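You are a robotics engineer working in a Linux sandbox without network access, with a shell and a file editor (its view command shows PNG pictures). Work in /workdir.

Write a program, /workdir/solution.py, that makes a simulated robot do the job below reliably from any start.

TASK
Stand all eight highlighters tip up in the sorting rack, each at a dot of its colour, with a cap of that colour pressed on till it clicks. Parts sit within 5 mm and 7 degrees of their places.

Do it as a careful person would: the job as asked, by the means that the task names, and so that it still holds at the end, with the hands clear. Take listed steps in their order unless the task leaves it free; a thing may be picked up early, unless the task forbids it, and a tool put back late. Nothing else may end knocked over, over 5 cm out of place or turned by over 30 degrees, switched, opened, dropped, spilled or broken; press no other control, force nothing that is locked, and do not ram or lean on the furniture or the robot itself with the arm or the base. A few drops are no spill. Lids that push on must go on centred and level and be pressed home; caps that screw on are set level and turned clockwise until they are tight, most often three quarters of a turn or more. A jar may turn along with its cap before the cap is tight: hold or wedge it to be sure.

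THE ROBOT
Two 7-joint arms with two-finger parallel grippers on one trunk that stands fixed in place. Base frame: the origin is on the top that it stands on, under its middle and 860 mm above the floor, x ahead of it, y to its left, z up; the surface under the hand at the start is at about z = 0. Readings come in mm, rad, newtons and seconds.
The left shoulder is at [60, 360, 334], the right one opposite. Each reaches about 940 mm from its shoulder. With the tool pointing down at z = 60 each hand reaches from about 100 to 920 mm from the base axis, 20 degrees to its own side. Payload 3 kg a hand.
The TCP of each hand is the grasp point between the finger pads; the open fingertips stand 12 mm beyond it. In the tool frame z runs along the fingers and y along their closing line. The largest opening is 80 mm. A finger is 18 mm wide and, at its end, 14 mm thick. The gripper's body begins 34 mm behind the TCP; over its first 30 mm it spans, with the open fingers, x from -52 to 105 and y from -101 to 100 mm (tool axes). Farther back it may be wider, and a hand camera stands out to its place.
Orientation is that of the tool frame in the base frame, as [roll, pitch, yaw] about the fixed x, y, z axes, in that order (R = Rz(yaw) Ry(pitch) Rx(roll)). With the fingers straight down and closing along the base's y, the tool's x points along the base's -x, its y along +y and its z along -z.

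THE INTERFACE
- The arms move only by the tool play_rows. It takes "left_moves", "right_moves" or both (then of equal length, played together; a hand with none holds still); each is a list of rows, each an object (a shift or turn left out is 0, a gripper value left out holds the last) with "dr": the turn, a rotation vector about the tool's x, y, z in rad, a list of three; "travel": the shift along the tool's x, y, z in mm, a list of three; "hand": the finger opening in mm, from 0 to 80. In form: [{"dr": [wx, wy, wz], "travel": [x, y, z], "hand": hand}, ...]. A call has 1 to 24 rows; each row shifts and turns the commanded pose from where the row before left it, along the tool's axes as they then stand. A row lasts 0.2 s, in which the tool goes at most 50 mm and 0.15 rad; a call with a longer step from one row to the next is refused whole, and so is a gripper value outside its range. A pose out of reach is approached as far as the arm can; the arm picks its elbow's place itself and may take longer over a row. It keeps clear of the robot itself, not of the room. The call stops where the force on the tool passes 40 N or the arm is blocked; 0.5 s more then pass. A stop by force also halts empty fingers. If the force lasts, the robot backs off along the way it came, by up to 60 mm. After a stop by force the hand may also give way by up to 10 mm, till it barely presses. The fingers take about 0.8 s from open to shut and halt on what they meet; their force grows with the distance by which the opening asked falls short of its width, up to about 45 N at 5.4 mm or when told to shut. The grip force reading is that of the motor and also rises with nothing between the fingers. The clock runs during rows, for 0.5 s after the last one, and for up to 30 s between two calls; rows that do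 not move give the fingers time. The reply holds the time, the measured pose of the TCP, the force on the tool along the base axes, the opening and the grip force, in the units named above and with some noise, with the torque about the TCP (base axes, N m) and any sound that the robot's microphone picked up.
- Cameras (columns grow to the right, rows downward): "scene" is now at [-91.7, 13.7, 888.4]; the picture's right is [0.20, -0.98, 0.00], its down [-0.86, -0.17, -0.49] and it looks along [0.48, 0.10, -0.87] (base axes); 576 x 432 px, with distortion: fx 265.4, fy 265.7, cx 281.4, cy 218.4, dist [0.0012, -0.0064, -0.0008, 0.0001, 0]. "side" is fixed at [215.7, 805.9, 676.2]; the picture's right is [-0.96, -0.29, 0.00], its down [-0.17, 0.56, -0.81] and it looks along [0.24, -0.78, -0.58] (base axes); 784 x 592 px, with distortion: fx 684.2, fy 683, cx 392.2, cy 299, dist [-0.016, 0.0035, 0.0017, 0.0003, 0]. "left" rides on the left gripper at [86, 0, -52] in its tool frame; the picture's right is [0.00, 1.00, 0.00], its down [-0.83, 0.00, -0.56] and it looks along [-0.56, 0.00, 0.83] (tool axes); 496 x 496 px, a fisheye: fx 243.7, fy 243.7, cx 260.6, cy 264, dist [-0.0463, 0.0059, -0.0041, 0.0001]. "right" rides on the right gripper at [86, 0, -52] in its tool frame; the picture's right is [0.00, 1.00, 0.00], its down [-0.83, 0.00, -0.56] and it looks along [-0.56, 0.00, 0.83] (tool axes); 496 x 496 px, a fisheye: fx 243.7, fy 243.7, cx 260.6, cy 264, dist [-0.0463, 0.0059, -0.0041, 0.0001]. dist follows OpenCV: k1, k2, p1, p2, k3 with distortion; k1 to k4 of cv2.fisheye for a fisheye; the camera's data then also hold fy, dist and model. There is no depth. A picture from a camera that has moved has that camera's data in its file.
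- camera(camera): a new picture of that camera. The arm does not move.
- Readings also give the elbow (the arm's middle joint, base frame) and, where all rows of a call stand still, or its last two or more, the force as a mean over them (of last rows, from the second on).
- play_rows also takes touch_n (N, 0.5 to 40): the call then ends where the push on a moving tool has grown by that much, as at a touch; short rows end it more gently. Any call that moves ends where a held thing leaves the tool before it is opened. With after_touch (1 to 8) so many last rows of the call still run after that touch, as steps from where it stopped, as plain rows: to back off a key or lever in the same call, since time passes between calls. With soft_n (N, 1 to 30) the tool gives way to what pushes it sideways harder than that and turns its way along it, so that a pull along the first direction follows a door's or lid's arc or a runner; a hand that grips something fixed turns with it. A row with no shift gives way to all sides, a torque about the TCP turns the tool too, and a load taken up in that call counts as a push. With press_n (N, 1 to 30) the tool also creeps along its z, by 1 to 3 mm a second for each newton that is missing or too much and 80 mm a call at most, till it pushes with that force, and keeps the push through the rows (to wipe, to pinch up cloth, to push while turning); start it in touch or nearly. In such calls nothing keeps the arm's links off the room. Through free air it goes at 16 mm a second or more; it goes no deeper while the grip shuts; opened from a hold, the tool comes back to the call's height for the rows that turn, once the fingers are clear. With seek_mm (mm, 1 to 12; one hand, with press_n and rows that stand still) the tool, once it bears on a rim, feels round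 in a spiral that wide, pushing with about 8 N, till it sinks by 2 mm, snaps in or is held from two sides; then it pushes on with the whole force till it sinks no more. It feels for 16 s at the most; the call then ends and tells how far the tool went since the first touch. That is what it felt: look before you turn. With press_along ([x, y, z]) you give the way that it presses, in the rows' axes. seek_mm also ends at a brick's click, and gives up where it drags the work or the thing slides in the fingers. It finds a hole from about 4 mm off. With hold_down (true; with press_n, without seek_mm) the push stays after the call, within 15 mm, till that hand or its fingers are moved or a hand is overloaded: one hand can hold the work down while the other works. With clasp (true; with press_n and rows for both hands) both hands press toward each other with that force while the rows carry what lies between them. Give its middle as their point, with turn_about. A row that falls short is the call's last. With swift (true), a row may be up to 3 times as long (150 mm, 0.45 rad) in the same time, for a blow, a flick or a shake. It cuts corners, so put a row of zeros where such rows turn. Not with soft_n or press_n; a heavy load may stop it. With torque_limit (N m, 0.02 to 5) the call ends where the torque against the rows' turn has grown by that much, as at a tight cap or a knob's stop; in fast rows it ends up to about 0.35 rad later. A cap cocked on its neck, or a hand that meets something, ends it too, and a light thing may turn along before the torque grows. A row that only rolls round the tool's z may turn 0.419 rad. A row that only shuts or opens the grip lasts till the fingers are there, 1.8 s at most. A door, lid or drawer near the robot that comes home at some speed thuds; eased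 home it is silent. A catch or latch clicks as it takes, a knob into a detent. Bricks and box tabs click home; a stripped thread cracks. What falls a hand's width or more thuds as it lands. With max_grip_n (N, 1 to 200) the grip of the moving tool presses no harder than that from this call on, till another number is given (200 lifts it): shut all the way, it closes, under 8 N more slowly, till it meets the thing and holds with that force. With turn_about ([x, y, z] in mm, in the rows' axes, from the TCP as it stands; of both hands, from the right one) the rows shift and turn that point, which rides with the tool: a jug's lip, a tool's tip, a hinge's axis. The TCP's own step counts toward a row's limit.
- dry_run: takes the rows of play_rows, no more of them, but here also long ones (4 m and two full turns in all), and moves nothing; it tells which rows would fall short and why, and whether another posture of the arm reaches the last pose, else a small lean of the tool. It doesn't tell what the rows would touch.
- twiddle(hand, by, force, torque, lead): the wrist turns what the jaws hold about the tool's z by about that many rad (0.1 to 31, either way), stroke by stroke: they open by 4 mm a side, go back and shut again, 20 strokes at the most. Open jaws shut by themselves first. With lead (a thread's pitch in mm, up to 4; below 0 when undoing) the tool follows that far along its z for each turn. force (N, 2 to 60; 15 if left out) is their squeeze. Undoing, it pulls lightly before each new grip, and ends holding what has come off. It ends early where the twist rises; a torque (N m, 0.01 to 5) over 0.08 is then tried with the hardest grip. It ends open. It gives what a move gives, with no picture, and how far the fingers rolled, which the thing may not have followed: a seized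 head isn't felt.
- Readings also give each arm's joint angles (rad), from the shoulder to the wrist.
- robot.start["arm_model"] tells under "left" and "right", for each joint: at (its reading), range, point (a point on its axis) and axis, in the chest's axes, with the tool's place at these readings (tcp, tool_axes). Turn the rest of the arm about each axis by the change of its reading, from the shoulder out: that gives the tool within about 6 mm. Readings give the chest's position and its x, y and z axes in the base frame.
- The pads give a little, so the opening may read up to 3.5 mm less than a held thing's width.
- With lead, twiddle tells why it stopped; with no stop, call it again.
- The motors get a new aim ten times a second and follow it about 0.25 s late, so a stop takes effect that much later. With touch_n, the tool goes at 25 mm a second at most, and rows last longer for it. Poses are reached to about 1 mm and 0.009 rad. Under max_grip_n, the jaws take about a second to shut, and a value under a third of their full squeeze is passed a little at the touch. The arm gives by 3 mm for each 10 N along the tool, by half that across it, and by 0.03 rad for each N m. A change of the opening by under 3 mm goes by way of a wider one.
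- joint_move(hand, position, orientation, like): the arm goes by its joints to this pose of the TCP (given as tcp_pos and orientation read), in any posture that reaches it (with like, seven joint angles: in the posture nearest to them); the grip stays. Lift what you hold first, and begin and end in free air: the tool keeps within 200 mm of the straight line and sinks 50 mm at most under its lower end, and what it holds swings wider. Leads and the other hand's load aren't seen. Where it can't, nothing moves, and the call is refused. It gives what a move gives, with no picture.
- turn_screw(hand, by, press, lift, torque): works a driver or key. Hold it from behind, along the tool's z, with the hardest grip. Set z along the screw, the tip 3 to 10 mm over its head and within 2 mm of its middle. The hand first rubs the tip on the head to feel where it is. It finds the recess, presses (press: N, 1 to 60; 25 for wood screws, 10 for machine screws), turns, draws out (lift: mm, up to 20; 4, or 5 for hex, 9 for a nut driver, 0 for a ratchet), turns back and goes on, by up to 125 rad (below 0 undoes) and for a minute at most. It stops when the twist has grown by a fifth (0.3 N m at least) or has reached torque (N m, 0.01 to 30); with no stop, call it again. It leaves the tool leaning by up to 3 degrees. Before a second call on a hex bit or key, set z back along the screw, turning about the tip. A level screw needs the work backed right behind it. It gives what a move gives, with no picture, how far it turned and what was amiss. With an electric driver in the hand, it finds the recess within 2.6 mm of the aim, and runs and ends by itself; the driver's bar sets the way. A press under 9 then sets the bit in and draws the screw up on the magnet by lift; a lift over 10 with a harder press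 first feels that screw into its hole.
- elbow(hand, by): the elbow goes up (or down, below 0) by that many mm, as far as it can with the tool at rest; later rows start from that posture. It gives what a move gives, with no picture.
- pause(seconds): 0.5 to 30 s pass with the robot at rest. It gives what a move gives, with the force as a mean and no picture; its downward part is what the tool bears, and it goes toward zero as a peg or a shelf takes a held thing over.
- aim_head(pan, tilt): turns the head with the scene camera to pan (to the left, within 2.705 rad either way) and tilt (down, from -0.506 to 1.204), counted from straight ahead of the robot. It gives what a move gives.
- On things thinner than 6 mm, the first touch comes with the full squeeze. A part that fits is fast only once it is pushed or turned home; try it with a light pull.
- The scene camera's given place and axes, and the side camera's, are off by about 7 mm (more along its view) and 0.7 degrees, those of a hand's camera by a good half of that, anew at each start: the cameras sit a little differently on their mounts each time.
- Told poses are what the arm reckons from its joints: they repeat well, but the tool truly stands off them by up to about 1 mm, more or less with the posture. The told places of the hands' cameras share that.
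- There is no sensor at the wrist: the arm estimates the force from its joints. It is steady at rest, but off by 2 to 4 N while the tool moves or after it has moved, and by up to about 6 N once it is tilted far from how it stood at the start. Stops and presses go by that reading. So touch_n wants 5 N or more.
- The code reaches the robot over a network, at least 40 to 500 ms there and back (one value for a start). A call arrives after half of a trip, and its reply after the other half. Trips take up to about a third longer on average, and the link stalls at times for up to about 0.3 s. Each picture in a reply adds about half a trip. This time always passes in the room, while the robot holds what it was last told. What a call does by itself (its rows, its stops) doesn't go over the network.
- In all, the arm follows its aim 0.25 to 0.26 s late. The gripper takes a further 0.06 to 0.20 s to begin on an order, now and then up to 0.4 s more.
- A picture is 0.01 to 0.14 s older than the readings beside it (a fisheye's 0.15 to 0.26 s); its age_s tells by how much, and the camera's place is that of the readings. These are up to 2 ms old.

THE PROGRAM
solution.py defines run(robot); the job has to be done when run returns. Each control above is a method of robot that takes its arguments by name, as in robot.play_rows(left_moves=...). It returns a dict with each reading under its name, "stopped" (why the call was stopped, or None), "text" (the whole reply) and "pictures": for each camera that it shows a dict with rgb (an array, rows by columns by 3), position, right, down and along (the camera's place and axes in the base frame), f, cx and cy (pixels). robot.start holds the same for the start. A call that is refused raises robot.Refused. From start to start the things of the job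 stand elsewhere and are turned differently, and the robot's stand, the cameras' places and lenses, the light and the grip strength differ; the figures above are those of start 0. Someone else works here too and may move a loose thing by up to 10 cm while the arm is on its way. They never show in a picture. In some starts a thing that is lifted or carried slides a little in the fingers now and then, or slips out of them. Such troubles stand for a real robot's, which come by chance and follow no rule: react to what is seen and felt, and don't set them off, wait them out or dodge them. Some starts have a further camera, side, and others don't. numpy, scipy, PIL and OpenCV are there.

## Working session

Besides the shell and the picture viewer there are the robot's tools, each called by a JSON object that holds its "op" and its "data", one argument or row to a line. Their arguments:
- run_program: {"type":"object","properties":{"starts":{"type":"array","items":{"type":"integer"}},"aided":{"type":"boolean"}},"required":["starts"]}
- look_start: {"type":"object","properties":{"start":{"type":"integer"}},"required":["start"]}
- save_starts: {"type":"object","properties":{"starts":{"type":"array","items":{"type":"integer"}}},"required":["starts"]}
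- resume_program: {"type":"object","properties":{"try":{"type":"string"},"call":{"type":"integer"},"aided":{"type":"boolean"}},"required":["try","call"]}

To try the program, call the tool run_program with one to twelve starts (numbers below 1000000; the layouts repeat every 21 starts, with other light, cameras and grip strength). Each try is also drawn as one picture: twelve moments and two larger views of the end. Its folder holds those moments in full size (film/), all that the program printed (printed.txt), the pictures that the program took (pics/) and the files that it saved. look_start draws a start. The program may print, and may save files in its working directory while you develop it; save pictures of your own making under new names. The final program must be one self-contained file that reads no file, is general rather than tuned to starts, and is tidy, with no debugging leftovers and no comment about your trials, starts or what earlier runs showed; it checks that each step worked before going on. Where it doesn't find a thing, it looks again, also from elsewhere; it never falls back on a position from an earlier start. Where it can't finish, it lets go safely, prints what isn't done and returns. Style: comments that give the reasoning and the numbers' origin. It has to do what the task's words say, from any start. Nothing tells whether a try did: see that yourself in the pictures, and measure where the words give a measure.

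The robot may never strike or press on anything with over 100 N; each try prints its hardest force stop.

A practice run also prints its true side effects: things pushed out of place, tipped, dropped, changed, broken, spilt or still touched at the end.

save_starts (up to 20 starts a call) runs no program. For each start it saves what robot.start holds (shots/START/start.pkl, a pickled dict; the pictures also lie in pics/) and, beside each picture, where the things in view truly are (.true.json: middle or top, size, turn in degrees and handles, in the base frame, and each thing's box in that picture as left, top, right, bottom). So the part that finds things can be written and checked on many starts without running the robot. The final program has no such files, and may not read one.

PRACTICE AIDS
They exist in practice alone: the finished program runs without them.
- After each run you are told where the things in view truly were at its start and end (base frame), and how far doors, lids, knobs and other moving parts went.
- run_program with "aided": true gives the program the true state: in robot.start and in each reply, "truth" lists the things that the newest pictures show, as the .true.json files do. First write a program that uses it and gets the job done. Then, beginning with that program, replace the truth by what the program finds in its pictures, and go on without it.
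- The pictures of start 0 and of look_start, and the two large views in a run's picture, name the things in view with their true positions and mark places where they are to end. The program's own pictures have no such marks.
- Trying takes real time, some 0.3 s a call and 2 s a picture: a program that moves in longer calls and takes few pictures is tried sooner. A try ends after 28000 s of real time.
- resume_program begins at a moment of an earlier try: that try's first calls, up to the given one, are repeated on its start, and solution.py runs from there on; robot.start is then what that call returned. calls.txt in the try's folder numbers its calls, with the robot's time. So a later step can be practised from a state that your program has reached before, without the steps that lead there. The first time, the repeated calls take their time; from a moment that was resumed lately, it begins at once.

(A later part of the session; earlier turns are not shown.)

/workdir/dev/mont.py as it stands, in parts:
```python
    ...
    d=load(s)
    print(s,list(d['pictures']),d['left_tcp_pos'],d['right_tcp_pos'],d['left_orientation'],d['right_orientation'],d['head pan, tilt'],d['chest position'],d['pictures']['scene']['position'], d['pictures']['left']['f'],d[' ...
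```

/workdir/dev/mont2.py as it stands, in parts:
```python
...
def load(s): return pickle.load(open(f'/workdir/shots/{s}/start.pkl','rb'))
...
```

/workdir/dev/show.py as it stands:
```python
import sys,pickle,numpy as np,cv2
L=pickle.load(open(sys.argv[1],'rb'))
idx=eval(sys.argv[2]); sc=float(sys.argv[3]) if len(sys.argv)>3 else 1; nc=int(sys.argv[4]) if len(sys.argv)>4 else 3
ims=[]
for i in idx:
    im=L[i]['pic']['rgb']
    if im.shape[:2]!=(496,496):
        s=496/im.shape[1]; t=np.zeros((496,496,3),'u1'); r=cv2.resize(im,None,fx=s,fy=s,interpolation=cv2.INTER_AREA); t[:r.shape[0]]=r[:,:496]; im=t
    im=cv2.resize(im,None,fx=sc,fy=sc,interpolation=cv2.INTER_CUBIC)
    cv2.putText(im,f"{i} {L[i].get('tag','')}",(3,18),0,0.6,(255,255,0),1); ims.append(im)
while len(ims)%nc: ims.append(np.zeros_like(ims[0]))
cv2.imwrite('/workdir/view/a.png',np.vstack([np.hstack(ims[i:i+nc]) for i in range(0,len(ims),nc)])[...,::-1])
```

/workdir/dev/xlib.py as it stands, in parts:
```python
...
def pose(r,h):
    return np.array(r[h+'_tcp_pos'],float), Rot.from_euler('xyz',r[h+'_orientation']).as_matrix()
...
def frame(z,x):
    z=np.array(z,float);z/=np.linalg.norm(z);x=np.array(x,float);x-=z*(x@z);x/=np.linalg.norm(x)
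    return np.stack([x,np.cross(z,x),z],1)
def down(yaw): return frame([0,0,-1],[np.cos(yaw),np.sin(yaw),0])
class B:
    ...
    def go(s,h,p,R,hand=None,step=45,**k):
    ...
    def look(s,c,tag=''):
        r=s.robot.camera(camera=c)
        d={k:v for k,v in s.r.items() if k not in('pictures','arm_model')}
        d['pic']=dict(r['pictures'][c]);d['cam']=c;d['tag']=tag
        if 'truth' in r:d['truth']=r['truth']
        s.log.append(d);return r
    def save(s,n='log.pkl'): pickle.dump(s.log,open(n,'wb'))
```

View /workdir/view/a.png

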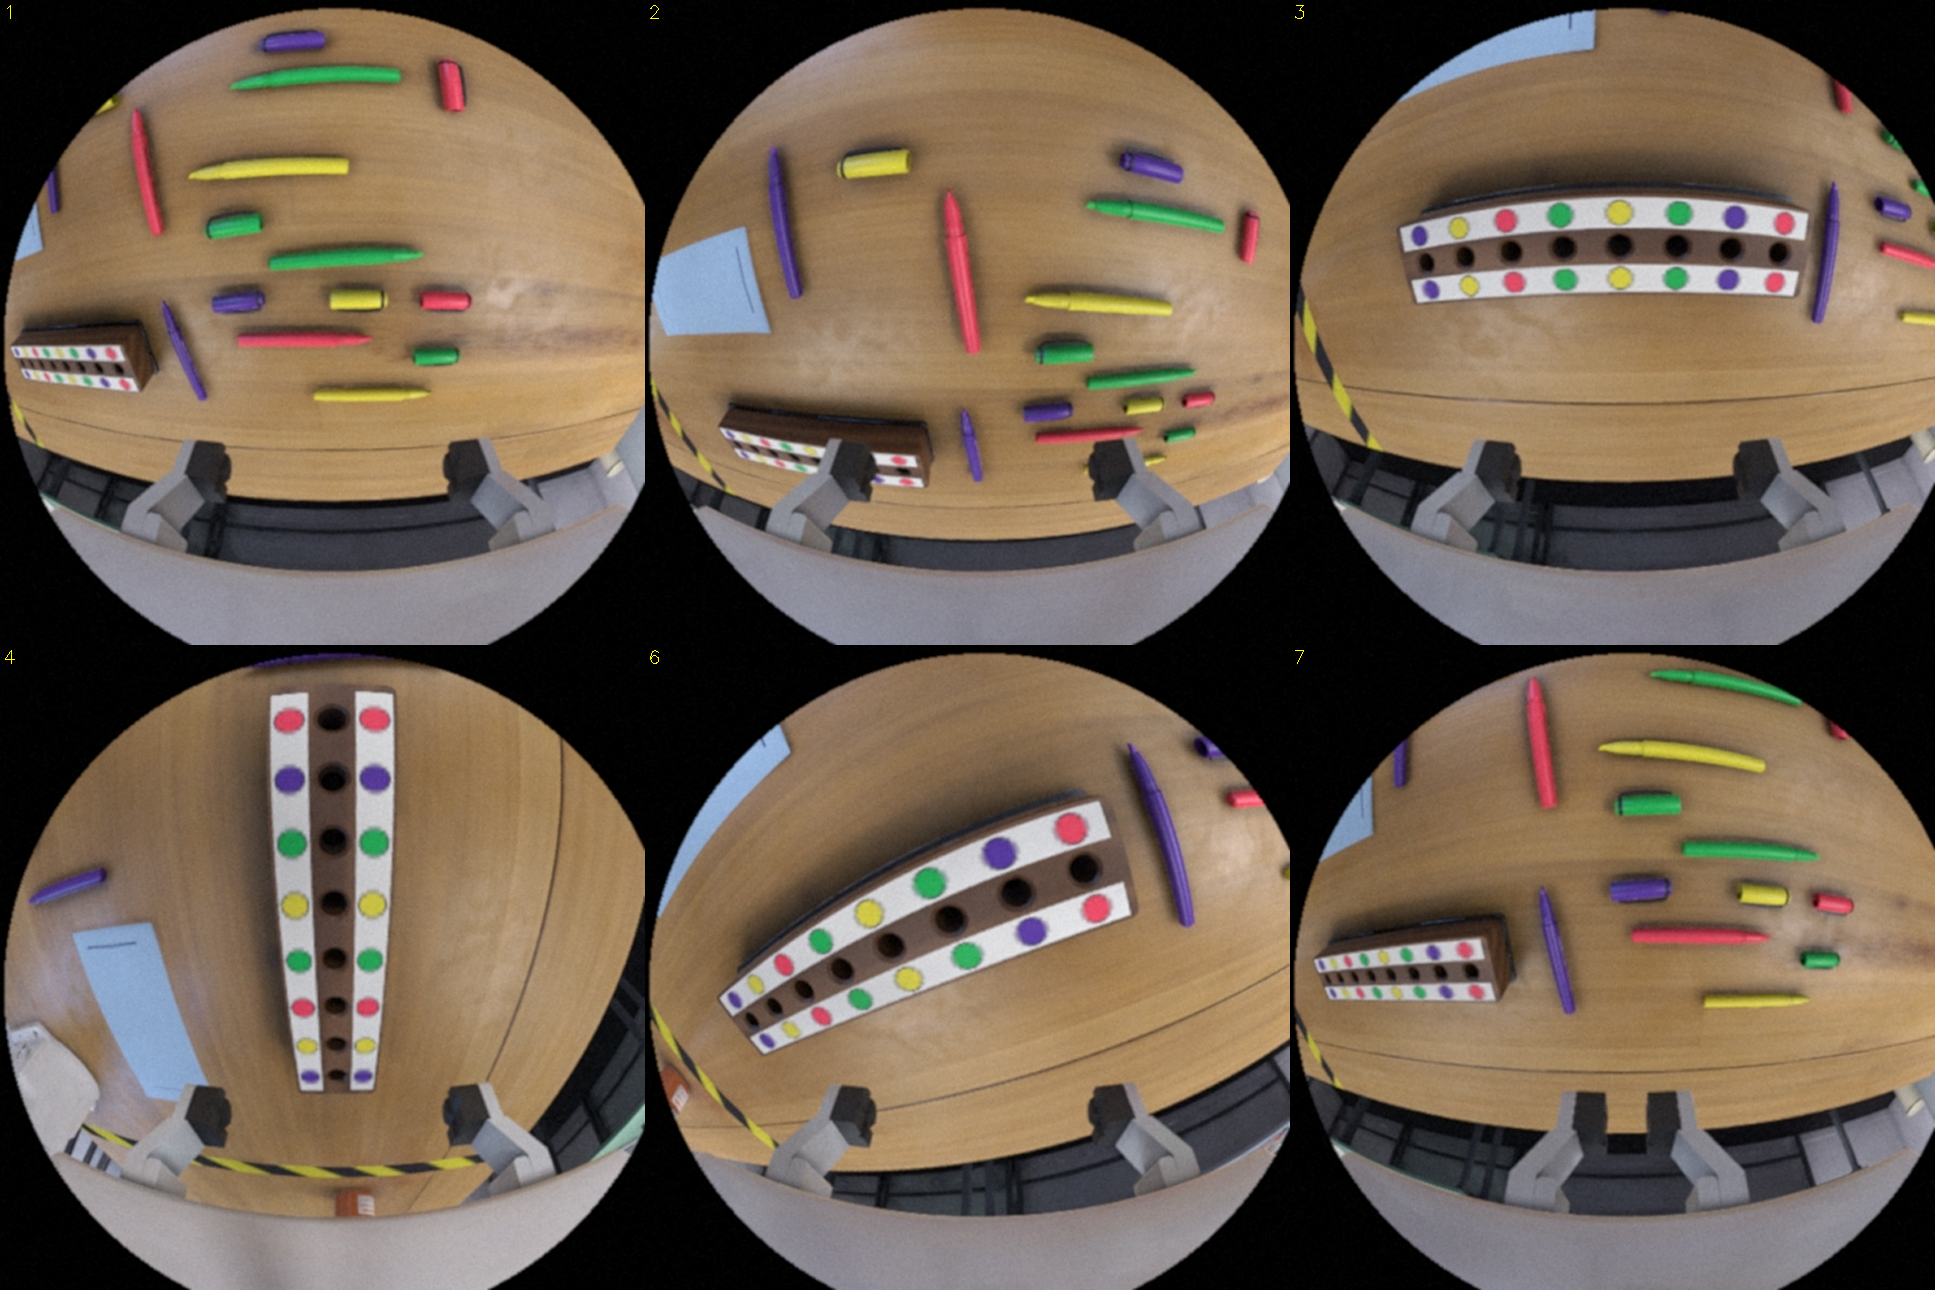

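```bash
cd /workdir; cat > dev/ba0.py <<'E'
import sys,pickle,numpy as np,cv2
sys.path.insert(0,'/workdir/dev')
from xlib import *
from scipy.optimize import least_squares
L=pickle.load(open('runs/003_start0/log.pkl','rb'))
def proj(P,pic,dR=np.zeros(3),dt=np.zeros(3)):
    Rc=np.stack([pic['right'],pic['down'],pic['along']],1); u,_,vt=np.linalg.svd(Rc);Rc=u@vt
    c=pic['position']+Rc@dt; Rc=Rc@Rot.from_rotvec(dR).as_matrix()
    X=(P-c)@Rc; r=np.hypot(X[...,0],X[...,1]); th=np.arctan2(r,X[...,2]); k=pic['dist']
    td=th*(1+k[0]*th**2+k[1]*th**4+k[2]*th**6+k[3]*th**8)
    return np.stack([pic['cx']+pic['f']*td*X[...,0]/r,pic['cy']+pic['fy']*td*X[...,1]/r],-1)
for d in L[:8]:
    p,R=pose(d,'left');pic=d['pic']
    print(np.round(R.T@(pic['position']-p),2),np.round(R.T@pic['along'],4),np.round(R.T@pic['right'],4))
obs=[]
def grid(x):
    cx,cy,cz,yaw,pitch,w=x
    a=np.array([np.cos(yaw),np.sin(yaw),0]);b=np.array([-a[1],a[0],0])
    return np.array([[cx,cy,cz]+a*(i-3.5)*pitch+b*s*w for i in range(8) for s in(-1,1)])
x0=np.array([480,-150,50,np.pi/2,34,21])
for i in [3,4,5,6]:
    pic=L[i]['pic'];hsv=cv2.cvtColor(pic['rgb'],cv2.COLOR_RGB2HSV)
    white=((hsv[...,1]<40)&(hsv[...,2]>150)).astype('u1')
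    cs,h=cv2.findContours(white,cv2.RETR_CCOMP,cv2.CHAIN_APPROX_NONE)
    pts=[]
    for c,hh in zip(cs,h[0]):
        if hh[3]>=0 and 60<cv2.contourArea(c)<900:
            m=cv2.moments(c);pts.append([m['m10']/m['m00'],m['m01']/m['m00']])
    pts=np.array(pts);obs.append((pic,pts));print(i,len(pts))
def res(x,cal=True):
    G=grid(x[:6]);out=[]
    for pic,pts in obs:
        uv=proj(G,pic,x[6:9],x[9:12])
        j=np.linalg.norm(pts[:,None]-uv[None],axis=2).argmin(1)
        out.append((pts-uv[j]).ravel())
    return np.concatenate(out)
best=None
for cy in(-160,-150,-140):
    x0[1]=cy
    r=least_squares(res,np.r_[x0,np.zeros(6)],loss='soft_l1')
    if best is None or r.cost<best.cost:best=r
print(np.round(best.x,4),np.std(best.fun),np.abs(best.fun).max())
J=best.jac;print(np.round(np.sqrt(np.diag(np.linalg.inv(J.T@J)))*np.std(best.fun),4))
E
python3 dev/ba0.py
```

```text
[ 86.9    0.93 -52.8 ] [-0.5616  0.0011  0.8275] [-1.0e-04  1.0e+00 -1.5e-03]
[ 86.09   1.22 -53.07] [-0.5602 -0.0012  0.8283] [-0.0021  1.     -0.    ]
[ 86.9    0.61 -53.  ] [-5.613e-01  2.000e-04  8.276e-01] [-0.0019  1.     -0.0015]
[ 87.31   0.84 -52.55] [-5.637e-01 -5.000e-04  8.260e-01] [-0.0011  1.     -0.    ]
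[ 86.99  -1.04 -52.45] [-5.606e-01 -5.000e-04  8.281e-01] [0.0022 1.     0.0021]
[ 86.27  -1.   -52.53] [-5.642e-01 -7.000e-04  8.257e-01] [0.0026 1.     0.0026]
[ 87.11   0.76 -53.07] [-0.5621 -0.0017  0.827 ] [-3.5e-03  1.0e+00 -3.0e-04]
[ 86.87   0.68 -52.86] [-0.5605  0.0011  0.8281] [ 6.e-04  1.e+00 -1.e-03]
3 16
4 15
5 17
6 16
[ 4.789804e+02 -1.493845e+02  9.814000e-01  1.572100e+00  3.403320e+01
  2.051250e+01  3.800000e-03  3.700000e-03  6.700000e-03  1.141400e+00
 -2.827110e+01  3.210750e+01] 16.605444317530893 158.15088938896082
[4.577600e+00 3.851400e+00 9.411991e+02 1.530000e-01 3.132100e+00
 2.485900e+00 7.680000e-02 9.800000e-02 1.269000e-01 1.264110e+01
 5.293100e+02 7.837856e+02]
```

```bash
cd /workdir; python3 - <<'E'
import re
s=open('dev/ba0.py').read()
s=s.replace("for d in L[:8]:","for d in []:")
s=s[:s.index("def res(")]+'''
def tcppic(d):
    p,R=pose(d,'left');pic=dict(d['pic'])
    a=np.array([-0.5616,0,0.8274]);pic['position']=p+R@[86,0,-52];pic['along']=R@a;pic['right']=R[:,1];pic['down']=R@np.cross(a,[0,1,0]);return pic
for mode in(0,1):
  ob=[(tcppic(L[i]) if mode else L[i]['pic'],o[1]) for i,o in zip([3,4,5,6],obs)]
  def res(x,full=False):
    G=grid(x[:6]);out=[]
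    for pic,pts in ob:
        uv=proj(G,pic,x[6:9],x[9:12])
        D=np.linalg.norm(pts[:,None]-uv[None],axis=2);j=D.argmin(1)
        out.append(np.clip(pts-uv[j],-20,20))
    if full:return out
    return np.concatenate(out).ravel()
  best=None
  for cy in(-160,-150,-140,-130,-120):
    x0[1]=cy
    r=least_squares(res,np.r_[x0,np.zeros(6)],loss='cauchy',f_scale=3)
    r=least_squares(res,r.x,loss='cauchy',f_scale=.5)
    if best is None or r.cost<best.cost:best=r
  np.set_printoptions(suppress=True)
  print(np.round(best.x,4),np.median(np.abs(best.fun)))
  for o in res(best.x,True): print(np.round(np.median(o,0),2),np.round(np.median(np.abs(o-np.median(o,0)),0),2))
  J=best.jac;print(np.round(np.sqrt(np.diag(np.linalg.inv(J.T@J)))*.3,4))
'''
open('dev/ba0.py','w').write(s)
E
python3 dev/ba0.py
```

```text
3 16
4 15
5 17
6 16
[ 478.9854 -149.3942   -6.1526    1.5719   34.0203   20.4956    0.0047
    0.0034    0.0065    1.2087  -32.1005   38.0692] 0.102709788384729
[0.06 0.04] [0.05 0.04]
[-0.08  0.04] [0.04 0.18]
[ 0.03 -0.1 ] [0.05 0.11]
[-0.09 -0.06] [0.19 0.08]
[ 0.0892  0.0781 18.7788  0.0031  0.0639  0.051   0.0016  0.002   0.0025
  0.2646 10.5772 15.649 ]
[ 479.8532 -150.4683   48.6973    1.5735   34.1004   20.5316    0.0051
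    0.004     0.0049    0.9676   -0.8747   -8.3449] 0.09911509366949645
[-0.03 -0.05] [0.06 0.09]
[ 0.1  -0.07] [0.14 0.03]
[-0.06  0.07] [0.1  0.11]
[ 0.07 -0.02] [0.07 0.12]
[ 0.0862  0.0732 11.976   0.0024  0.0587  0.0483  0.0015  0.0017  0.002
  0.2431  6.6836  9.9925]
```

```bash
cd /workdir; cat > dev/kin.py <<'E'
import numpy as np
def turn(axis, angle):
    """Rotation matrices about one unit axis, for an angle or an array of them."""
    x, y, z = axis
    K = np.array([[0, -z, y], [z, 0, -x], [-y, x, 0.0]])
    a = np.asarray(angle, float)[..., None, None]
    return np.eye(3) + np.sin(a) * K + (1 - np.cos(a)) * (K @ K)
def apply(R, v): return np.einsum('...ij,...j->...i', R, v)
def unit(v):
    v=np.asarray(v,float); return v/np.linalg.norm(v,axis=-1,keepdims=True)
def angle_about(axis, a, b):
    return np.arctan2(np.cross(a, b) @ axis, (a * b).sum(-1) - (a @ axis) * (b @ axis))
def two_turns(w1, w2, a, b, sign):
    """Angles with turn(w1) turn(w2) a = b, for square axes; nan where there are none."""
    p, q = b @ w1, a @ w2
    with np.errstate(invalid='ignore'):
        s = sign * np.sqrt((a * a).sum(-1) - p * p - q * q)
    mid = p[..., None] * w1 + q[..., None] * w2 + s[..., None] * np.cross(w1, w2)
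    return angle_about(w1, mid, b), angle_about(w2, a, mid)
class Kin:
    def __init__(s, start, h):
        m = start['arm_model'][h]
        C = np.array(start['chest axes'], float).T; c = np.array(start['chest position'], float)
        s.at = np.array(m['at']); s.axis = unit(np.array(m['axis']) @ C.T); s.point = np.array(m['point']) @ C.T + c
        s.lo, s.hi = np.array(m['range']).T
        s.tcp = C @ m['tcp'] + c; s.tool = C @ np.array(m['tool_axes']).T
    def links(s, q):
        q=np.asarray(q,float)
        R = np.broadcast_to(np.eye(3), q.shape[:-1] + (3, 3)); t = np.zeros(q.shape[:-1] + (3,)); out = []
        for i in range(7):
            E = turn(s.axis[i], q[..., i] - s.at[i])
            t = t + apply(R, s.point[i] - E @ s.point[i]); R = R @ E
            out.append((R, t))
        return out
    def fk(s, q):
        R, t = s.links(q)[-1]
        return R @ s.tcp + t, R @ s.tool
    def ik(s, p, R, n=96):
        w, S, E, W = s.axis, s.point[1], s.point[3], s.point[4]
        d7 = np.linspace(s.lo[6], s.hi[6], n) - s.at[6]
        G = R @ s.tool.T; B = turn(w[6], -d7)
        wrist = (s.point[6] + B @ (W - s.point[6]) - s.tcp) @ G.T + p
        G = G @ B
        a, b = W - E, S - E
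        with np.errstate(invalid='ignore'):
            bend = np.arccos((a @ a + b @ b - ((wrist - S) ** 2).sum(1)) / (2 * np.linalg.norm(a) * np.linalg.norm(b)))
        d4 = angle_about(w[3], a, b) - bend
        R4 = turn(w[3], d4)
        before = E + apply(R4.swapaxes(1, 2), b) - W
        after = apply(G.swapaxes(1, 2), S - wrist)
        out = []
        for s1 in (1, -1):
            d5, d6 = two_turns(w[4], w[5], after, before, s1)
            M = G @ (R4 @ turn(w[4], d5) @ turn(w[5], d6)).swapaxes(1, 2)
            for s2 in (1, -1):
                d1, d2 = two_turns(w[0], w[1], np.tile(w[2], (n, 1)), M @ w[2], s2)
                N = (turn(w[0], d1) @ turn(w[1], d2)).swapaxes(1, 2) @ M
                d3 = angle_about(w[2], w[1], N @ w[1])
                out.append(np.stack([d1, d2, d3, d4, d5, d6, d7], 1) + s.at)
        q = np.concatenate(out); mid = (s.lo + s.hi) / 2
        q = (q - mid + np.pi) % (2 * np.pi) - np.pi + mid
        return q[((q >= s.lo) & (q <= s.hi)).all(1)]
E
cat > dev/t1.py <<'E'
import sys,pickle,time;sys.path.insert(0,'/workdir/dev')
from kin import *;from xlib import frame,down,pose
np.set_printoptions(suppress=True,precision=2,linewidth=170)
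st=pickle.load(open('shots/0/start.pkl','rb'))
L=pickle.load(open('runs/003_start0/log.pkl','rb'))
K={h:Kin(st,h) for h in('left','right')}
for d in L[1:7]:
    p,R=pose(d,'left');print(K['left'].fk(d['left_joint angles'])[0]-p,end=' ')
print()
for h in K:
  k=K[h];t=time.time();q=k.ik(np.array([450,0,100.]),down(2));print(len(q),time.time()-t,np.abs(k.fk(q)[0]-[450,0,100]).max(),np.abs(k.fk(q)[1]-down(2)).max())
def best(k,p,R):
    q=k.ik(np.array(p,float),R,200)
    if not len(q):return None
    l=k.links(q);W=l[3][0]@k.point[4]+l[3][1];E=l[2][0]@k.point[3]+l[2][1];a6=l[4][0]@k.axis[5]
    low=np.minimum(W[:,2]-np.abs(a6[:,2])*80-55,E[:,2]-150)
    m=np.minimum(q-k.lo,k.hi-q).min(1)
    sc=np.minimum(m,0.5)+np.minimum(low-40,0)/50+E[:,2]/1e4
    i=sc.argmax();return f"m {m[i]:.2f} low {low[i]:.0f} E {E[i].round()} W {W[i].round()} q {q[i]}"
for h,az0 in(('left',-90),('right',-90),('right',90)):
 for th in(0,15):
  for p in([480,-269,95],[480,-31,95],[430,20,95]):
   for da in(-25,0,25):
    az=np.radians(az0+da);t=np.radians(th)
    R=frame([np.cos(az)*np.cos(t),np.sin(az)*np.cos(t),-np.sin(t)],[0,0,1])
    print(h,az0+da,th,p,best(K[h],p,R))
E
python3 dev/t1.py
```

```text
[-0.38  0.38 -0.44] [ 0.01 -0.04  0.06] [ 0.24  0.12 -0.  ] [ 0.11 -0.2   0.15] [-0.39 -0.33  0.09] [-0.3  -0.18 -0.47] 
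43 0.0018684864044189453 0.030134554873598063 4.945813065458546e-07
33 0.0012440681457519531 0.08115448755859234 3.9947454437841587e-07
left -115 0 [480, -269, 95] m 0.65 low 60 E [282. 134. 412.] W [518. -58. 164.] q [ 0.83  1.07 -0.12  1.4   1.9   1.45  0.67]
left -90 0 [480, -269, 95] m 0.52 low 89 E [257. 133. 461.] W [445. -62. 176.] q [ 0.87  0.92 -0.04  1.68  2.34  1.19  0.41]
left -65 0 [480, -269, 95] m 0.34 low 61 E [376. 280. 353.] W [441. -59. 165.] q [ 0.03  1.38  1.04  1.69  2.52  0.71 -0.66]
left -115 0 [480, -31, 95] m 0.93 low 89 E [326. 261. 495.] W [536. 171. 176.] q [0.34 0.8  0.04 1.94 1.5  1.57 0.41]
left -90 0 [480, -31, 95] m 0.83 low 107 E [298. 252. 530.] W [459. 176. 181.] q [0.42 0.67 0.01 2.21 1.99 1.46 0.24]
left -65 0 [480, -31, 95] m 0.50 low 111 E [330. 350. 518.] W [408. 164. 181.] q [-0.14  0.76  0.63  2.35  2.36  1.18 -0.2 ]
left -115 0 [430, 20, 95] m 0.89 low 101 E [314. 280. 523.] W [494. 218. 179.] q [0.3  0.7  0.01 2.15 1.45 1.6  0.29]
left -90 0 [430, 20, 95] m 0.63 low 115 E [284. 261. 550.] W [417. 227. 182.] q [ 0.45  0.59 -0.08  2.41  1.95  1.56  0.15]
left -65 0 [430, 20, 95] m 0.50 low 99 E [324. 410. 519.] W [367. 219. 179.] q [-0.4   0.77  0.74  2.54  2.26  1.19 -0.31]
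left -115 15 [480, -269, 95] m 0.76 low 103 E [270. 135. 444.] W [503. -77. 211.] q [ 0.84  0.97 -0.09  1.45  1.71  1.19  0.75]
left -90 15 [480, -269, 95] m 0.67 low 129 E [247. 137. 482.] W [436. -89. 222.] q [0.87 0.84 0.   1.66 2.19 0.86 0.52]
left -65 15 [480, -269, 95] m 0.02 low 154 E [309. 195. 465.] W [427. -97. 230.] q [ 0.43  0.94  0.59  1.66  2.84  0.58 -0.28]
left -115 15 [480, -31, 95] m 1.02 low 132 E [312. 288. 528.] W [518. 150. 223.] q [0.2  0.69 0.25 2.02 1.34 1.22 0.49]
left -90 15 [480, -31, 95] m 0.79 low 147 E [260. 236. 561.] W [450. 148. 228.] q [ 0.58  0.55 -0.09  2.24  1.98  1.19  0.35]
left -65 15 [480, -31, 95] m 0.40 low 151 E [328. 389. 518.] W [429. 142. 229.] q [-0.35  0.8   0.89  2.3   2.47  0.72 -0.31]
left -115 15 [430, 20, 95] m 0.80 low 144 E [291. 300. 557.] W [476. 196. 228.] q [0.18 0.57 0.2  2.23 1.36 1.26 0.38]
left -90 15 [430, 20, 95] m 0.59 low 158 E [253. 274. 583.] W [409. 198. 231.] q [0.41 0.45 0.03 2.45 1.93 1.2  0.24]
left -65 15 [430, 20, 95] m 0.43 low 142 E [311. 439. 527.] W [385. 197. 227.] q [-0.57  0.78  0.99  2.51  2.43  0.76 -0.4 ]
right -115 0 [480, -269, 95] m 0.84 low 96 E [ 310. -198.  468.] W [541. -69. 178.] q [ 0.59  0.89 -0.05  1.72 -0.64  1.98 -0.34]
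right -90 0 [480, -269, 95] m 0.97 low 99 E [ 278. -188.  507.] W [453. -62. 179.] q [ 0.68  0.76 -0.03  2.01 -0.94  1.78 -0.31]
right -65 0 [480, -269, 95] m 0.75 low 111 E [ 264. -207.  538.] W [377. -89. 181.] q [ 0.61  0.64  0.09  2.29 -1.34  1.68 -0.2 ]
right -115 0 [480, -31, 95] None
right -90 0 [480, -31, 95] m 0.56 low 74 E [241. -93. 382.] W [435. 176. 170.] q [ 0.98  1.17 -0.04  1.18 -0.76  2.18 -0.54]
right -65 0 [480, -31, 95] m 0.78 low 81 E [215. -98. 452.] W [355. 139. 173.] q [ 1.03  0.94  0.    1.63 -1.05  1.88 -0.48]
right -115 0 [430, 20, 95] None
right -90 0 [430, 20, 95] m 0.48 low 74 E [213. -72. 357.] W [385. 227. 170.] q [ 1.1   1.24 -0.06  1.04 -0.67  2.28 -0.54]
right -65 0 [430, 20, 95] m 0.73 low 78 E [179. -73. 436.] W [303. 189. 172.] q [ 1.19  1.   -0.05  1.52 -0.93  1.94 -0.51]
right -115 15 [480, -269, 95] m 1.00 low 151 E [ 297. -228.  516.] W [531. -96. 230.] q [ 0.51  0.72  0.    1.87 -0.61  1.76 -0.31]
right -90 15 [480, -269, 95] m 0.90 low 148 E [ 261. -217.  548.] W [451. -90. 229.] q [ 0.63  0.6  -0.02  2.13 -0.91  1.54 -0.34]
right -65 15 [480, -269, 95] m 0.65 low 154 E [ 232. -225.  577.] W [ 383. -118.  230.] q [ 0.68  0.48 -0.04  2.39 -1.29  1.36 -0.28]
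right -115 15 [480, -31, 95] m 0.54 low 145 E [ 274. -117.  376.] W [527. 144. 228.] q [ 0.87  1.19 -0.09  0.99 -0.33  2.22 -0.37]
right -90 15 [480, -31, 95] m 0.75 low 133 E [ 238. -109.  442.] W [439. 149. 224.] q [ 0.97  0.98 -0.05  1.39 -0.64  1.92 -0.48]
right -65 15 [480, -31, 95] m 0.93 low 130 E [ 202. -115.  497.] W [365. 114. 223.] q [ 1.07  0.79 -0.08  1.76 -0.92  1.61 -0.51]
right -115 15 [430, 20, 95] m 0.50 low 157 E [ 259. -103.  362.] W [485. 191. 231.] q [ 0.91  1.23  0.    0.89 -0.29  2.3  -0.25]
right -90 15 [430, 20, 95] m 0.70 low 136 E [213. -87. 426.] W [391. 200. 225.] q [ 1.08  1.03 -0.06  1.29 -0.54  2.   -0.45]
right -65 15 [430, 20, 95] m 0.89 low 133 E [ 189. -100.  483.] W [317. 166. 224.] q [ 1.11  0.84  0.01  1.66 -0.87  1.73 -0.48]
right 65 0 [480, -269, 95] m 0.50 low 123 E [ 287. -420.  561.] W [ 387. -454.  183.] q [-0.25  0.55 -0.03  2.53  1.73  1.58  0.06]
right 90 0 [480, -269, 95] m 0.75 low 110 E [ 306. -428.  538.] W [ 462. -476.  181.] q [-0.26  0.64 -0.02  2.28  1.3   1.64  0.21]
right 115 0 [480, -269, 95] m 0.97 low 98 E [ 328. -432.  506.] W [ 542. -468.  178.] q [-0.28  0.76  0.06  2.01  0.92  1.77  0.32]
right 65 0 [480, -31, 95] m 0.52 low 126 E [ 297. -309.  553.] W [ 394. -220.  183.] q [ 0.13  0.59  0.25  2.47  2.34  1.4  -0.02]
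right 90 0 [480, -31, 95] m 0.76 low 110 E [ 306. -292.  538.] W [ 462. -238.  181.] q [0.26 0.64 0.03 2.28 1.85 1.49 0.21]
right 115 0 [480, -31, 95] m 0.96 low 92 E [ 334. -310.  504.] W [ 538. -232.  177.] q [0.14 0.77 0.12 2.   1.35 1.57 0.38]
right 65 0 [430, 20, 95] m 0.51 low 96 E [ 334. -386.  510.] W [ 369. -180.  178.] q [-0.3   0.8   0.76  2.48  2.35  1.17 -0.34]
right 90 0 [430, 20, 95] m 0.68 low 115 E [ 286. -257.  546.] W [ 417. -187.  182.] q [0.41 0.61 0.04 2.36 2.01 1.48 0.15]
right 115 0 [430, 20, 95] m 0.93 low 98 E [ 318. -277.  516.] W [ 492. -179.  178.] q [0.27 0.72 0.13 2.1  1.48 1.51 0.32]
right 65 15 [480, -269, 95] m 0.44 low 166 E [ 241. -437.  595.] W [ 393. -424.  233.] q [-0.54  0.4   0.34  2.59  1.72  1.15  0.15]
right 90 15 [480, -269, 95] m 0.65 low 153 E [ 270. -424.  576.] W [ 455. -447.  230.] q [-0.34  0.48  0.13  2.38  1.26  1.33  0.29]
right 115 15 [480, -269, 95] m 0.91 low 147 E [ 301. -413.  548.] W [ 528. -444.  228.] q [-0.24  0.6   0.07  2.13  0.89  1.53  0.35]
right 65 15 [480, -31, 95] m 0.51 low 174 E [ 286. -354.  570.] W [ 409. -194.  233.] q [-0.19  0.54  0.62  2.44  2.36  0.92 -0.05]
right 90 15 [480, -31, 95] m 0.71 low 150 E [ 264. -263.  570.] W [ 452. -209.  229.] q [ 0.49  0.51 -0.12  2.33  1.87  1.26  0.32]
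right 115 15 [480, -31, 95] m 0.95 low 138 E [ 303. -291.  541.] W [ 522. -209.  226.] q [0.26 0.63 0.06 2.09 1.33 1.35 0.44]
right 65 15 [430, 20, 95] m 0.33 low 139 E [ 323. -408.  522.] W [ 387. -158.  226.] q [-0.44  0.79  0.96  2.44  2.53  0.77 -0.43]
right 90 15 [430, 20, 95] m 0.64 low 155 E [ 245. -246.  578.] W [ 407. -158.  231.] q [ 0.56  0.47 -0.04  2.39  2.02  1.19  0.26]
right 115 15 [430, 20, 95] m 0.86 low 141 E [ 295. -290.  550.] W [ 474. -157.  227.] q [0.2  0.6  0.27 2.18 1.4  1.2  0.41]
```

```bash
cd /workdir; cat dev/kin.py >> dev/xlib.py; cat >> dev/xlib.py <<'E'
def bestq(k,p,R,q0=None):
    q=k.ik(np.array(p,float),R,200)
    l=k.links(q);W=l[3][0]@k.point[4]+l[3][1];E=l[2][0]@k.point[3]+l[2][1];a6=l[4][0]@k.axis[5]
    low=np.minimum(W[:,2]-np.abs(a6[:,2])*80-55,E[:,2]-150)
    m=np.minimum(q-k.lo,k.hi-q).min(1)
    sc=np.minimum(m,0.5)+np.minimum(low-40,0)/50+E[:,2]/1e3-0.1*np.abs(q[:,2])
    return q[sc.argmax()]
def jm(b,k,h,p,R):
    q=bestq(k,p,R)
    b.r=b.robot.joint_move(hand=h,position=list(map(float,p)),orientation=list(map(float,Rot.from_matrix(R).as_euler('xyz'))),like=list(map(float,q)))
    a,Q=pose(b.r,h)
    print('jm',h,np.round(p,1),'err',np.round(a-p,1),np.round(Rot.from_matrix(Q@R.T).as_rotvec(),3),'F',b.r[h+'_contact_force'],'want',np.round(q,2),'q',b.r[h+'_joint angles'],'t',b.r['clock'],b.r['stopped'])
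def tr(b,near):
    r=b.robot.camera(camera='side') if 0 else b.r
    for t in r.get('truth',[]):
        if np.linalg.norm(np.array(t['centre'])-near)<70:print('   truth',t)
E
cat dev/xlib.py > solution.py; cat >> solution.py <<'E'
def run(robot):
    b=B(robot);K={h:Kin(robot.start,h) for h in('left','right')};h='left'
    Z=np.array([0,0,1.])
    th=np.radians(10)
    jm(b,K['right'],'right',np.array([330,-330,200.]),frame([0.7,.3,-.65],[0,0,1]))
    tip=np.array([-1.,0,0]);G=np.array([237,-102,7.])+tip*(82-64.5)
    R=frame(-np.cos(th)*Z-np.sin(th)*tip,tip)
    b.go(h,[400,100,250],down(np.pi),hand=30)
    b.go(h,G+Z*70,R,hand=30);b.look(h,'hover')
    b.go(h,G+Z*15,R);b.look(h,'low')
    b.go(h,G,R,touch_n=6,step=5);print(b.r['text'][-600:])
    p,_=pose(b.r,h);b.go(h,p+Z*1.5,R);b.look(h,'at')
    b.r=robot.play_rows(left_moves=[{'hand':0}]);print(b.r['text']);b.look(h,'shut')
    b.go(h,G+Z*200,R);b.look(h,'lift');tr(b,G+Z*200)
    H=np.array([480,-269,0.])
    R2=frame([0,-np.cos(th),-np.sin(th)],Z)
    jm(b,K[h],h,H+Z*200+[0,6,0],R2);b.look(h,'over');b.look('right','over');b.look('side','over');tr(b,H+Z*180)
    b.go(h,H+Z*142+[0,6.5,0],R2);b.look(h,'near');b.look('right','near');b.look('side','near');tr(b,H+Z*120)
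    b.go(h,H+Z*80+[0,6.5,0],R2,touch_n=6,step=5);b.look(h,'in');b.look('right','in');b.look('side','in');tr(b,H+Z*80)
    print(b.r['text'])
    b.save()
E
```

```text
(no output)
```

{"op": "run_program", "data": {
  "starts": [0],
  "aided": true
}}

```text
start 0: the program crashed; ended at 0 s after 0 calls; force stops 0; side effects: none; picture: runs/004_start0/film.png
truly, at the start (base frame, mm): highlighter middle [487.0, 38.0, 7.0], turned -175.0 degrees; highlighter middle [312.0, 146.0, 7.0], turned -2.0 degrees; highlighter middle [293.0, 36.0, 7.0], turned -174.0 degrees; highlighter middle [390.0, 210.0, 7.0], turned -176.0 degrees; highlighter middle [540.0, 240.0, 7.0], turned 90.0 degrees; highlighter middle [235.0, 185.0, 7.0], turned 1.0 degrees; highlighter middle [237.0, -102.0, 7.0], turned -90.0 degrees; highlighter middle [469.0, 170.0, 7.0], turned 180.0 degrees; highlighter cap middle [430.0, 114.0, 8.0], turned -172.0 degrees; highlighter cap middle [205.0, -20.0, 8.0], turned 1.0 degrees; highlighter cap middle [235.0, 292.0, 8.0], turned -81.0 degrees; highlighter cap middle [356.0, 117.0, 8.0], turned 7.0 degrees; highlighter cap middle [430.0, 220.0, 8.0], turned -177.0 degrees; highlighter cap middle [492.0, 301.0, 8.0], turned -176.0 degrees; highlighter cap middle [199.0, 169.0, 8.0], turned 3.0 degrees; highlighter cap middle [430.0, 300.0, 8.0], turned -177.0 degrees
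truly, at the end (base frame, mm): highlighter middle [487.0, 38.0, 7.0], turned -175.0 degrees; highlighter middle [312.0, 146.0, 7.0], turned -2.0 degrees; highlighter middle [293.0, 36.0, 7.0], turned -174.0 degrees; highlighter middle [390.0, 210.0, 7.0], turned -176.0 degrees; highlighter middle [540.0, 240.0, 7.0], turned 90.0 degrees; highlighter middle [235.0, 185.0, 7.0], turned 1.0 degrees; highlighter middle [237.0, -102.0, 7.0], turned -90.0 degrees; highlighter middle [469.0, 170.0, 7.0], turned 180.0 degrees; highlighter cap middle [430.0, 114.0, 8.0], turned -172.0 degrees; highlighter cap middle [205.0, -20.0, 8.0], turned 1.0 degrees; highlighter cap middle [235.0, 292.0, 8.0], turned -81.0 degrees; highlighter cap middle [356.0, 117.0, 8.0], turned 7.0 degrees; highlighter cap middle [430.0, 220.0, 8.0], turned -177.0 degrees; highlighter cap middle [492.0, 301.0, 8.0], turned -176.0 degrees; highlighter cap middle [199.0, 169.0, 8.0], turned 3.0 degrees; highlighter cap middle [430.0, 300.0, 8.0], turned -177.0 degrees
Traceback (most recent call last):
  File "solution.py", line 118, in run
    jm(b,K['right'],'right',np.array([330,-330,200.]),frame([0.7,.3,-.65],[0,0,1]))
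    ~~^^^^^^^^^^^^^^^^^^^^^^^^^^^^^^^^^^^^^^^^^^^^^^^^^^^^^^^^^^^^^^^^^^^^^^^^^^^^^
  File "solution.py", line 106, in jm
    q=bestq(k,p,R)
  File "solution.py", line 104, in bestq
    return q[sc.argmax()]
             ~~~~~~~~~^^
ValueError: attempt to get argmax of an empty sequence
```

```bash
cd /workdir; sed -i "s/np.array(\[330,-330,200.\]),frame(\[0.7,.3,-.65\],\[0,0,1\])/np.array([430,-390,170.]),frame([0.3,.6,-.7],[0,0,-1])/" solution.py; python3 - <<'E'
import sys,pickle;sys.path.insert(0,'dev')
from xlib import *
st=pickle.load(open('shots/0/start.pkl','rb'))
print(bestq(Kin(st,'right'),np.array([430,-390,170.]),frame([0.3,.6,-.7],[0,0,-1])))
E
```

```text
[-0.17805841 -0.16797505 -0.13631371  2.79702906  1.18663194  0.80370705
 -2.41074884]
```

{"op": "run_program", "data": {
  "starts": [0],
  "aided": true
}}

```text
start 0: the program ran to its end; ended at 29 s after 25 calls; force stops 0; side effects: pen purple is still touched; picture: runs/005_start0/film.png
truly, at the start (base frame, mm): highlighter middle [487.0, 38.0, 7.0], turned -175.0 degrees; highlighter middle [312.0, 146.0, 7.0], turned -2.0 degrees; highlighter middle [293.0, 36.0, 7.0], turned -174.0 degrees; highlighter middle [390.0, 210.0, 7.0], turned -176.0 degrees; highlighter middle [540.0, 240.0, 7.0], turned 90.0 degrees; highlighter middle [235.0, 185.0, 7.0], turned 1.0 degrees; highlighter middle [237.0, -102.0, 7.0], turned -90.0 degrees; highlighter middle [469.0, 170.0, 7.0], turned 180.0 degrees; highlighter cap middle [430.0, 114.0, 8.0], turned -172.0 degrees; highlighter cap middle [205.0, -20.0, 8.0], turned 1.0 degrees; highlighter cap middle [235.0, 292.0, 8.0], turned -81.0 degrees; highlighter cap middle [356.0, 117.0, 8.0], turned 7.0 degrees;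 highlighter cap middle [430.0, 220.0, 8.0], turned -177.0 degrees; highlighter cap middle [492.0, 301.0, 8.0], turned -176.0 degrees; highlighter cap middle [199.0, 169.0, 8.0], turned 3.0 degrees; highlighter cap middle [430.0, 300.0, 8.0], turned -177.0 degrees
truly, at the end (base frame, mm): highlighter middle [487.0, 38.0, 7.0], turned -175.0 degrees; highlighter middle [312.0, 146.0, 7.0], turned -2.0 degrees; highlighter middle [293.0, 36.0, 7.0], turned -174.0 degrees; highlighter middle [390.0, 210.0, 7.0], turned -176.0 degrees; highlighter middle [540.0, 240.0, 7.0], turned 90.0 degrees; highlighter middle [235.0, 185.0, 7.0], turned 1.0 degrees; highlighter middle [480.0, -270.0, 108.0], turned -13.0 degrees; highlighter middle [469.0, 170.0, 7.0], turned 180.0 degrees; highlighter cap middle [430.0, 114.0, 8.0], turned -172.0 degrees; highlighter cap middle [205.0, -20.0, 8.0], turned 1.0 degrees; highlighter cap middle [235.0, 292.0, 8.0], turned -81.0 degrees; highlighter cap middle [356.0, 117.0, 8.0], turned 7.0 degrees; highlighter cap middle [430.0, 220.0, 8.0], turned -177.0 degrees; highlighter cap middle [492.0, 301.0, 8.0], turned -176.0 degrees; highlighter cap middle [199.0, 169.0, 8.0], turned 3.0 degrees; highlighter cap middle [430.0, 300.0, 8.0], turned -177.0 degrees
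0], [0.0, 1.0, 0.0], [0.0, 0.0, 1.0]]
head pan, tilt: [0.197, 1.063]
go left [ 219.5 -102.   207. ] err [ 0.6  1.4 -0.6] [-0.002  0.001  0.   ] F [-1.2, 1.5, -0.8] gap 12.0 q [0.674, -0.007, 0.595, 2.45, -0.269, 0.66, 1.478] t 17.7 []
   truth {'name': 'highlighter', 'centre': [238.0, -101.0, 198.0], 'size': [14.0, 14.0, 129.0], 'yaw': -90.0, 'tilt': 89, 'foot_top_z': [189.0, 207.0]}
jm left [ 480. -263.  200.] err [ 0.3  0.3 -0.2] [ 0.001 -0.001 -0.003] F [1.7, 0.2, 2.7] want [0.84 0.63 0.03 1.78 2.17 0.89 0.58] q [0.819, 0.634, 0.049, 1.782, 2.155, 0.88, 0.578] t 22.4 None
   truth {'name': 'highlighter', 'centre': [481.0, -270.0, 182.0], 'size': [14.0, 14.0, 129.0], 'yaw': -13.0, 'tilt': 1, 'foot_top_z': [118.0, 247.0]}
go left [ 480.  -262.5  142. ] err [-0.1 -0.2  0.9] [ 0.    -0.002  0.004] F [2.0, 1.3, 3.2] gap 12.0 q [0.805, 0.747, 0.059, 1.742, 2.201, 0.916, 0.492] t 24.7 []
   truth {'name': 'highlighter', 'centre': [480.0, -271.0, 125.0], 'size': [14.0, 14.0, 129.0], 'yaw': -13.0, 'tilt': 1, 'foot_top_z': [61.0, 190.0]}
STOP stopped in row 5 (left hand): the force on the tool changed by as much as was asked; the commanded pose now lies on the row's line, as far along as the tool got
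go left [ 480.  -262.5   80. ] err [-0.4 -0.2 45.1] [ 0.002 -0.001  0.004] F [0.2, 0.0, 3.7] gap 12.0 q [0.822, 0.785, 0.037, 1.726, 2.217, 0.937, 0.48] t 27.6 []
   truth {'name': 'highlighter', 'centre': [480.0, -270.0, 107.0], 'size': [14.0, 14.0, 129.0], 'yaw': -13.0, 'tilt': 1, 'foot_top_z': [43.0, 172.0]}
clock: 27.6
left_tcp_pos: [479.6, -262.7, 125.1]
left_orientation: [-3.136, -1.394, -1.572]
left_contact_force: [0.2, 0.0, 3.7]
left_ft_torque: [0.29, -0.12, 0.11]
left_finger_gap: 12.0
left_grasp_force: 45.2
left_joint angles: [0.822, 0.785, 0.037, 1.726, 2.217, 0.937, 0.48]
left_elbow: [249.9, 152.1, 498.9]
right_tcp_pos: [430.0, -389.9, 170.0]
right_orientation: [3.138, 0.763, -2.039]
right_contact_force: [1.6, 2.3, 1.3]
right_ft_torque: [-0.14, 0.1, 0.18]
right_finger_gap: 80.0
right_grasp_force: 0.2
right_joint angles: [-0.138, -0.168, -0.178, 2.796, 1.18, 0.799, -2.403]
right_elbow: [84.8, -378.0, 659.1]
left joints allow a turn about the tool's z of: [4.712, -1.745]
chest position: [-0.1, -0.1, 334.0]
chest axes: [[1.0, 0.0, 0.0], [0.0, 1.0, 0.0], [0.0, 0.0, 1.0]]
head pan, tilt: [0.197, 1.063]
stopped in row 5 (left hand): the force on the tool changed by as much as was asked; the commanded pose now lies on the row's line, as far along as the tool got
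```

```bash
cd /workdir; grep -E "^(go|jm|STOP|   truth)" runs/005_start0/printed.txt | head -9 | cut -c1-220; python3 dev/show.py runs/005_start0/log.pkl "[0,2,3,4,5,8,9,11,12]" 1.2
```

```text
jm right [ 430. -390.  170.] err [-0.1  0.   0.1] [ 0.001  0.002 -0.   ] F [1.8, 3.6, 3.3] want [-0.18 -0.17 -0.14  2.8   1.19  0.8  -2.41] q [-0.138, -0.168, -0.178, 2.798, 1.18, 0.799, -2.405] t 4.6 None
go left [400 100 250] err [-0.1 -0.3 -0.5] [-0.003  0.002  0.002] F [-2.3, 0.6, 0.1] gap 30.2 q [0.255, -0.262, 0.4, 2.567, 0.141, 0.82, 0.548] t 7.1 []
go left [ 219.5 -102.    77. ] err [-0.1  1.  -0.4] [0.004 0.002 0.   ] F [-1.5, 3.0, -0.7] gap 30.2 q [0.658, 0.384, 0.538, 2.402, -0.841, 0.483, 1.925] t 9.6 []
go left [ 219.5 -102.    22. ] err [ 0.7 -0.4  0.5] [0.004 0.002 0.   ] F [-0.7, 1.9, 0.0] gap 30.2 q [0.792, 0.527, 0.377, 2.335, -0.997, 0.412, 2.058] t 11.1 []
STOP stopped in row 4 (left hand): the force on the tool changed by as much as was asked; the commanded pose now lies on the row's line, as far along as the tool got
go left [ 219.5 -102.     7. ] err [ 0.1 -0.1  6.9] [-0.006  0.001  0.001] F [-0.7, 0.3, 2.7] gap 30.2 q [0.89, 0.534, 0.276, 2.335, -0.974, 0.358, 2.056] t 13.1 []
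go left [ 219.6 -102.1   15.4] err [-0.3 -0.1  0. ] [ 0.006 -0.006  0.   ] F [-0.4, 0.7, -0.1] gap 30.2 q [0.892, 0.529, 0.281, 2.334, -0.965, 0.375, 2.053] t 14.0 []
go left [ 219.5 -102.   207. ] err [ 0.6  1.4 -0.6] [-0.002  0.001  0.   ] F [-1.2, 1.5, -0.8] gap 12.0 q [0.674, -0.007, 0.595, 2.45, -0.269, 0.66, 1.478] t 17.7 []
   truth {'name': 'highlighter', 'centre': [238.0, -101.0, 198.0], 'size': [14.0, 14.0, 129.0], 'yaw': -90.0, 'tilt': 89, 'foot_top_z': [189.0, 207.0]}
```

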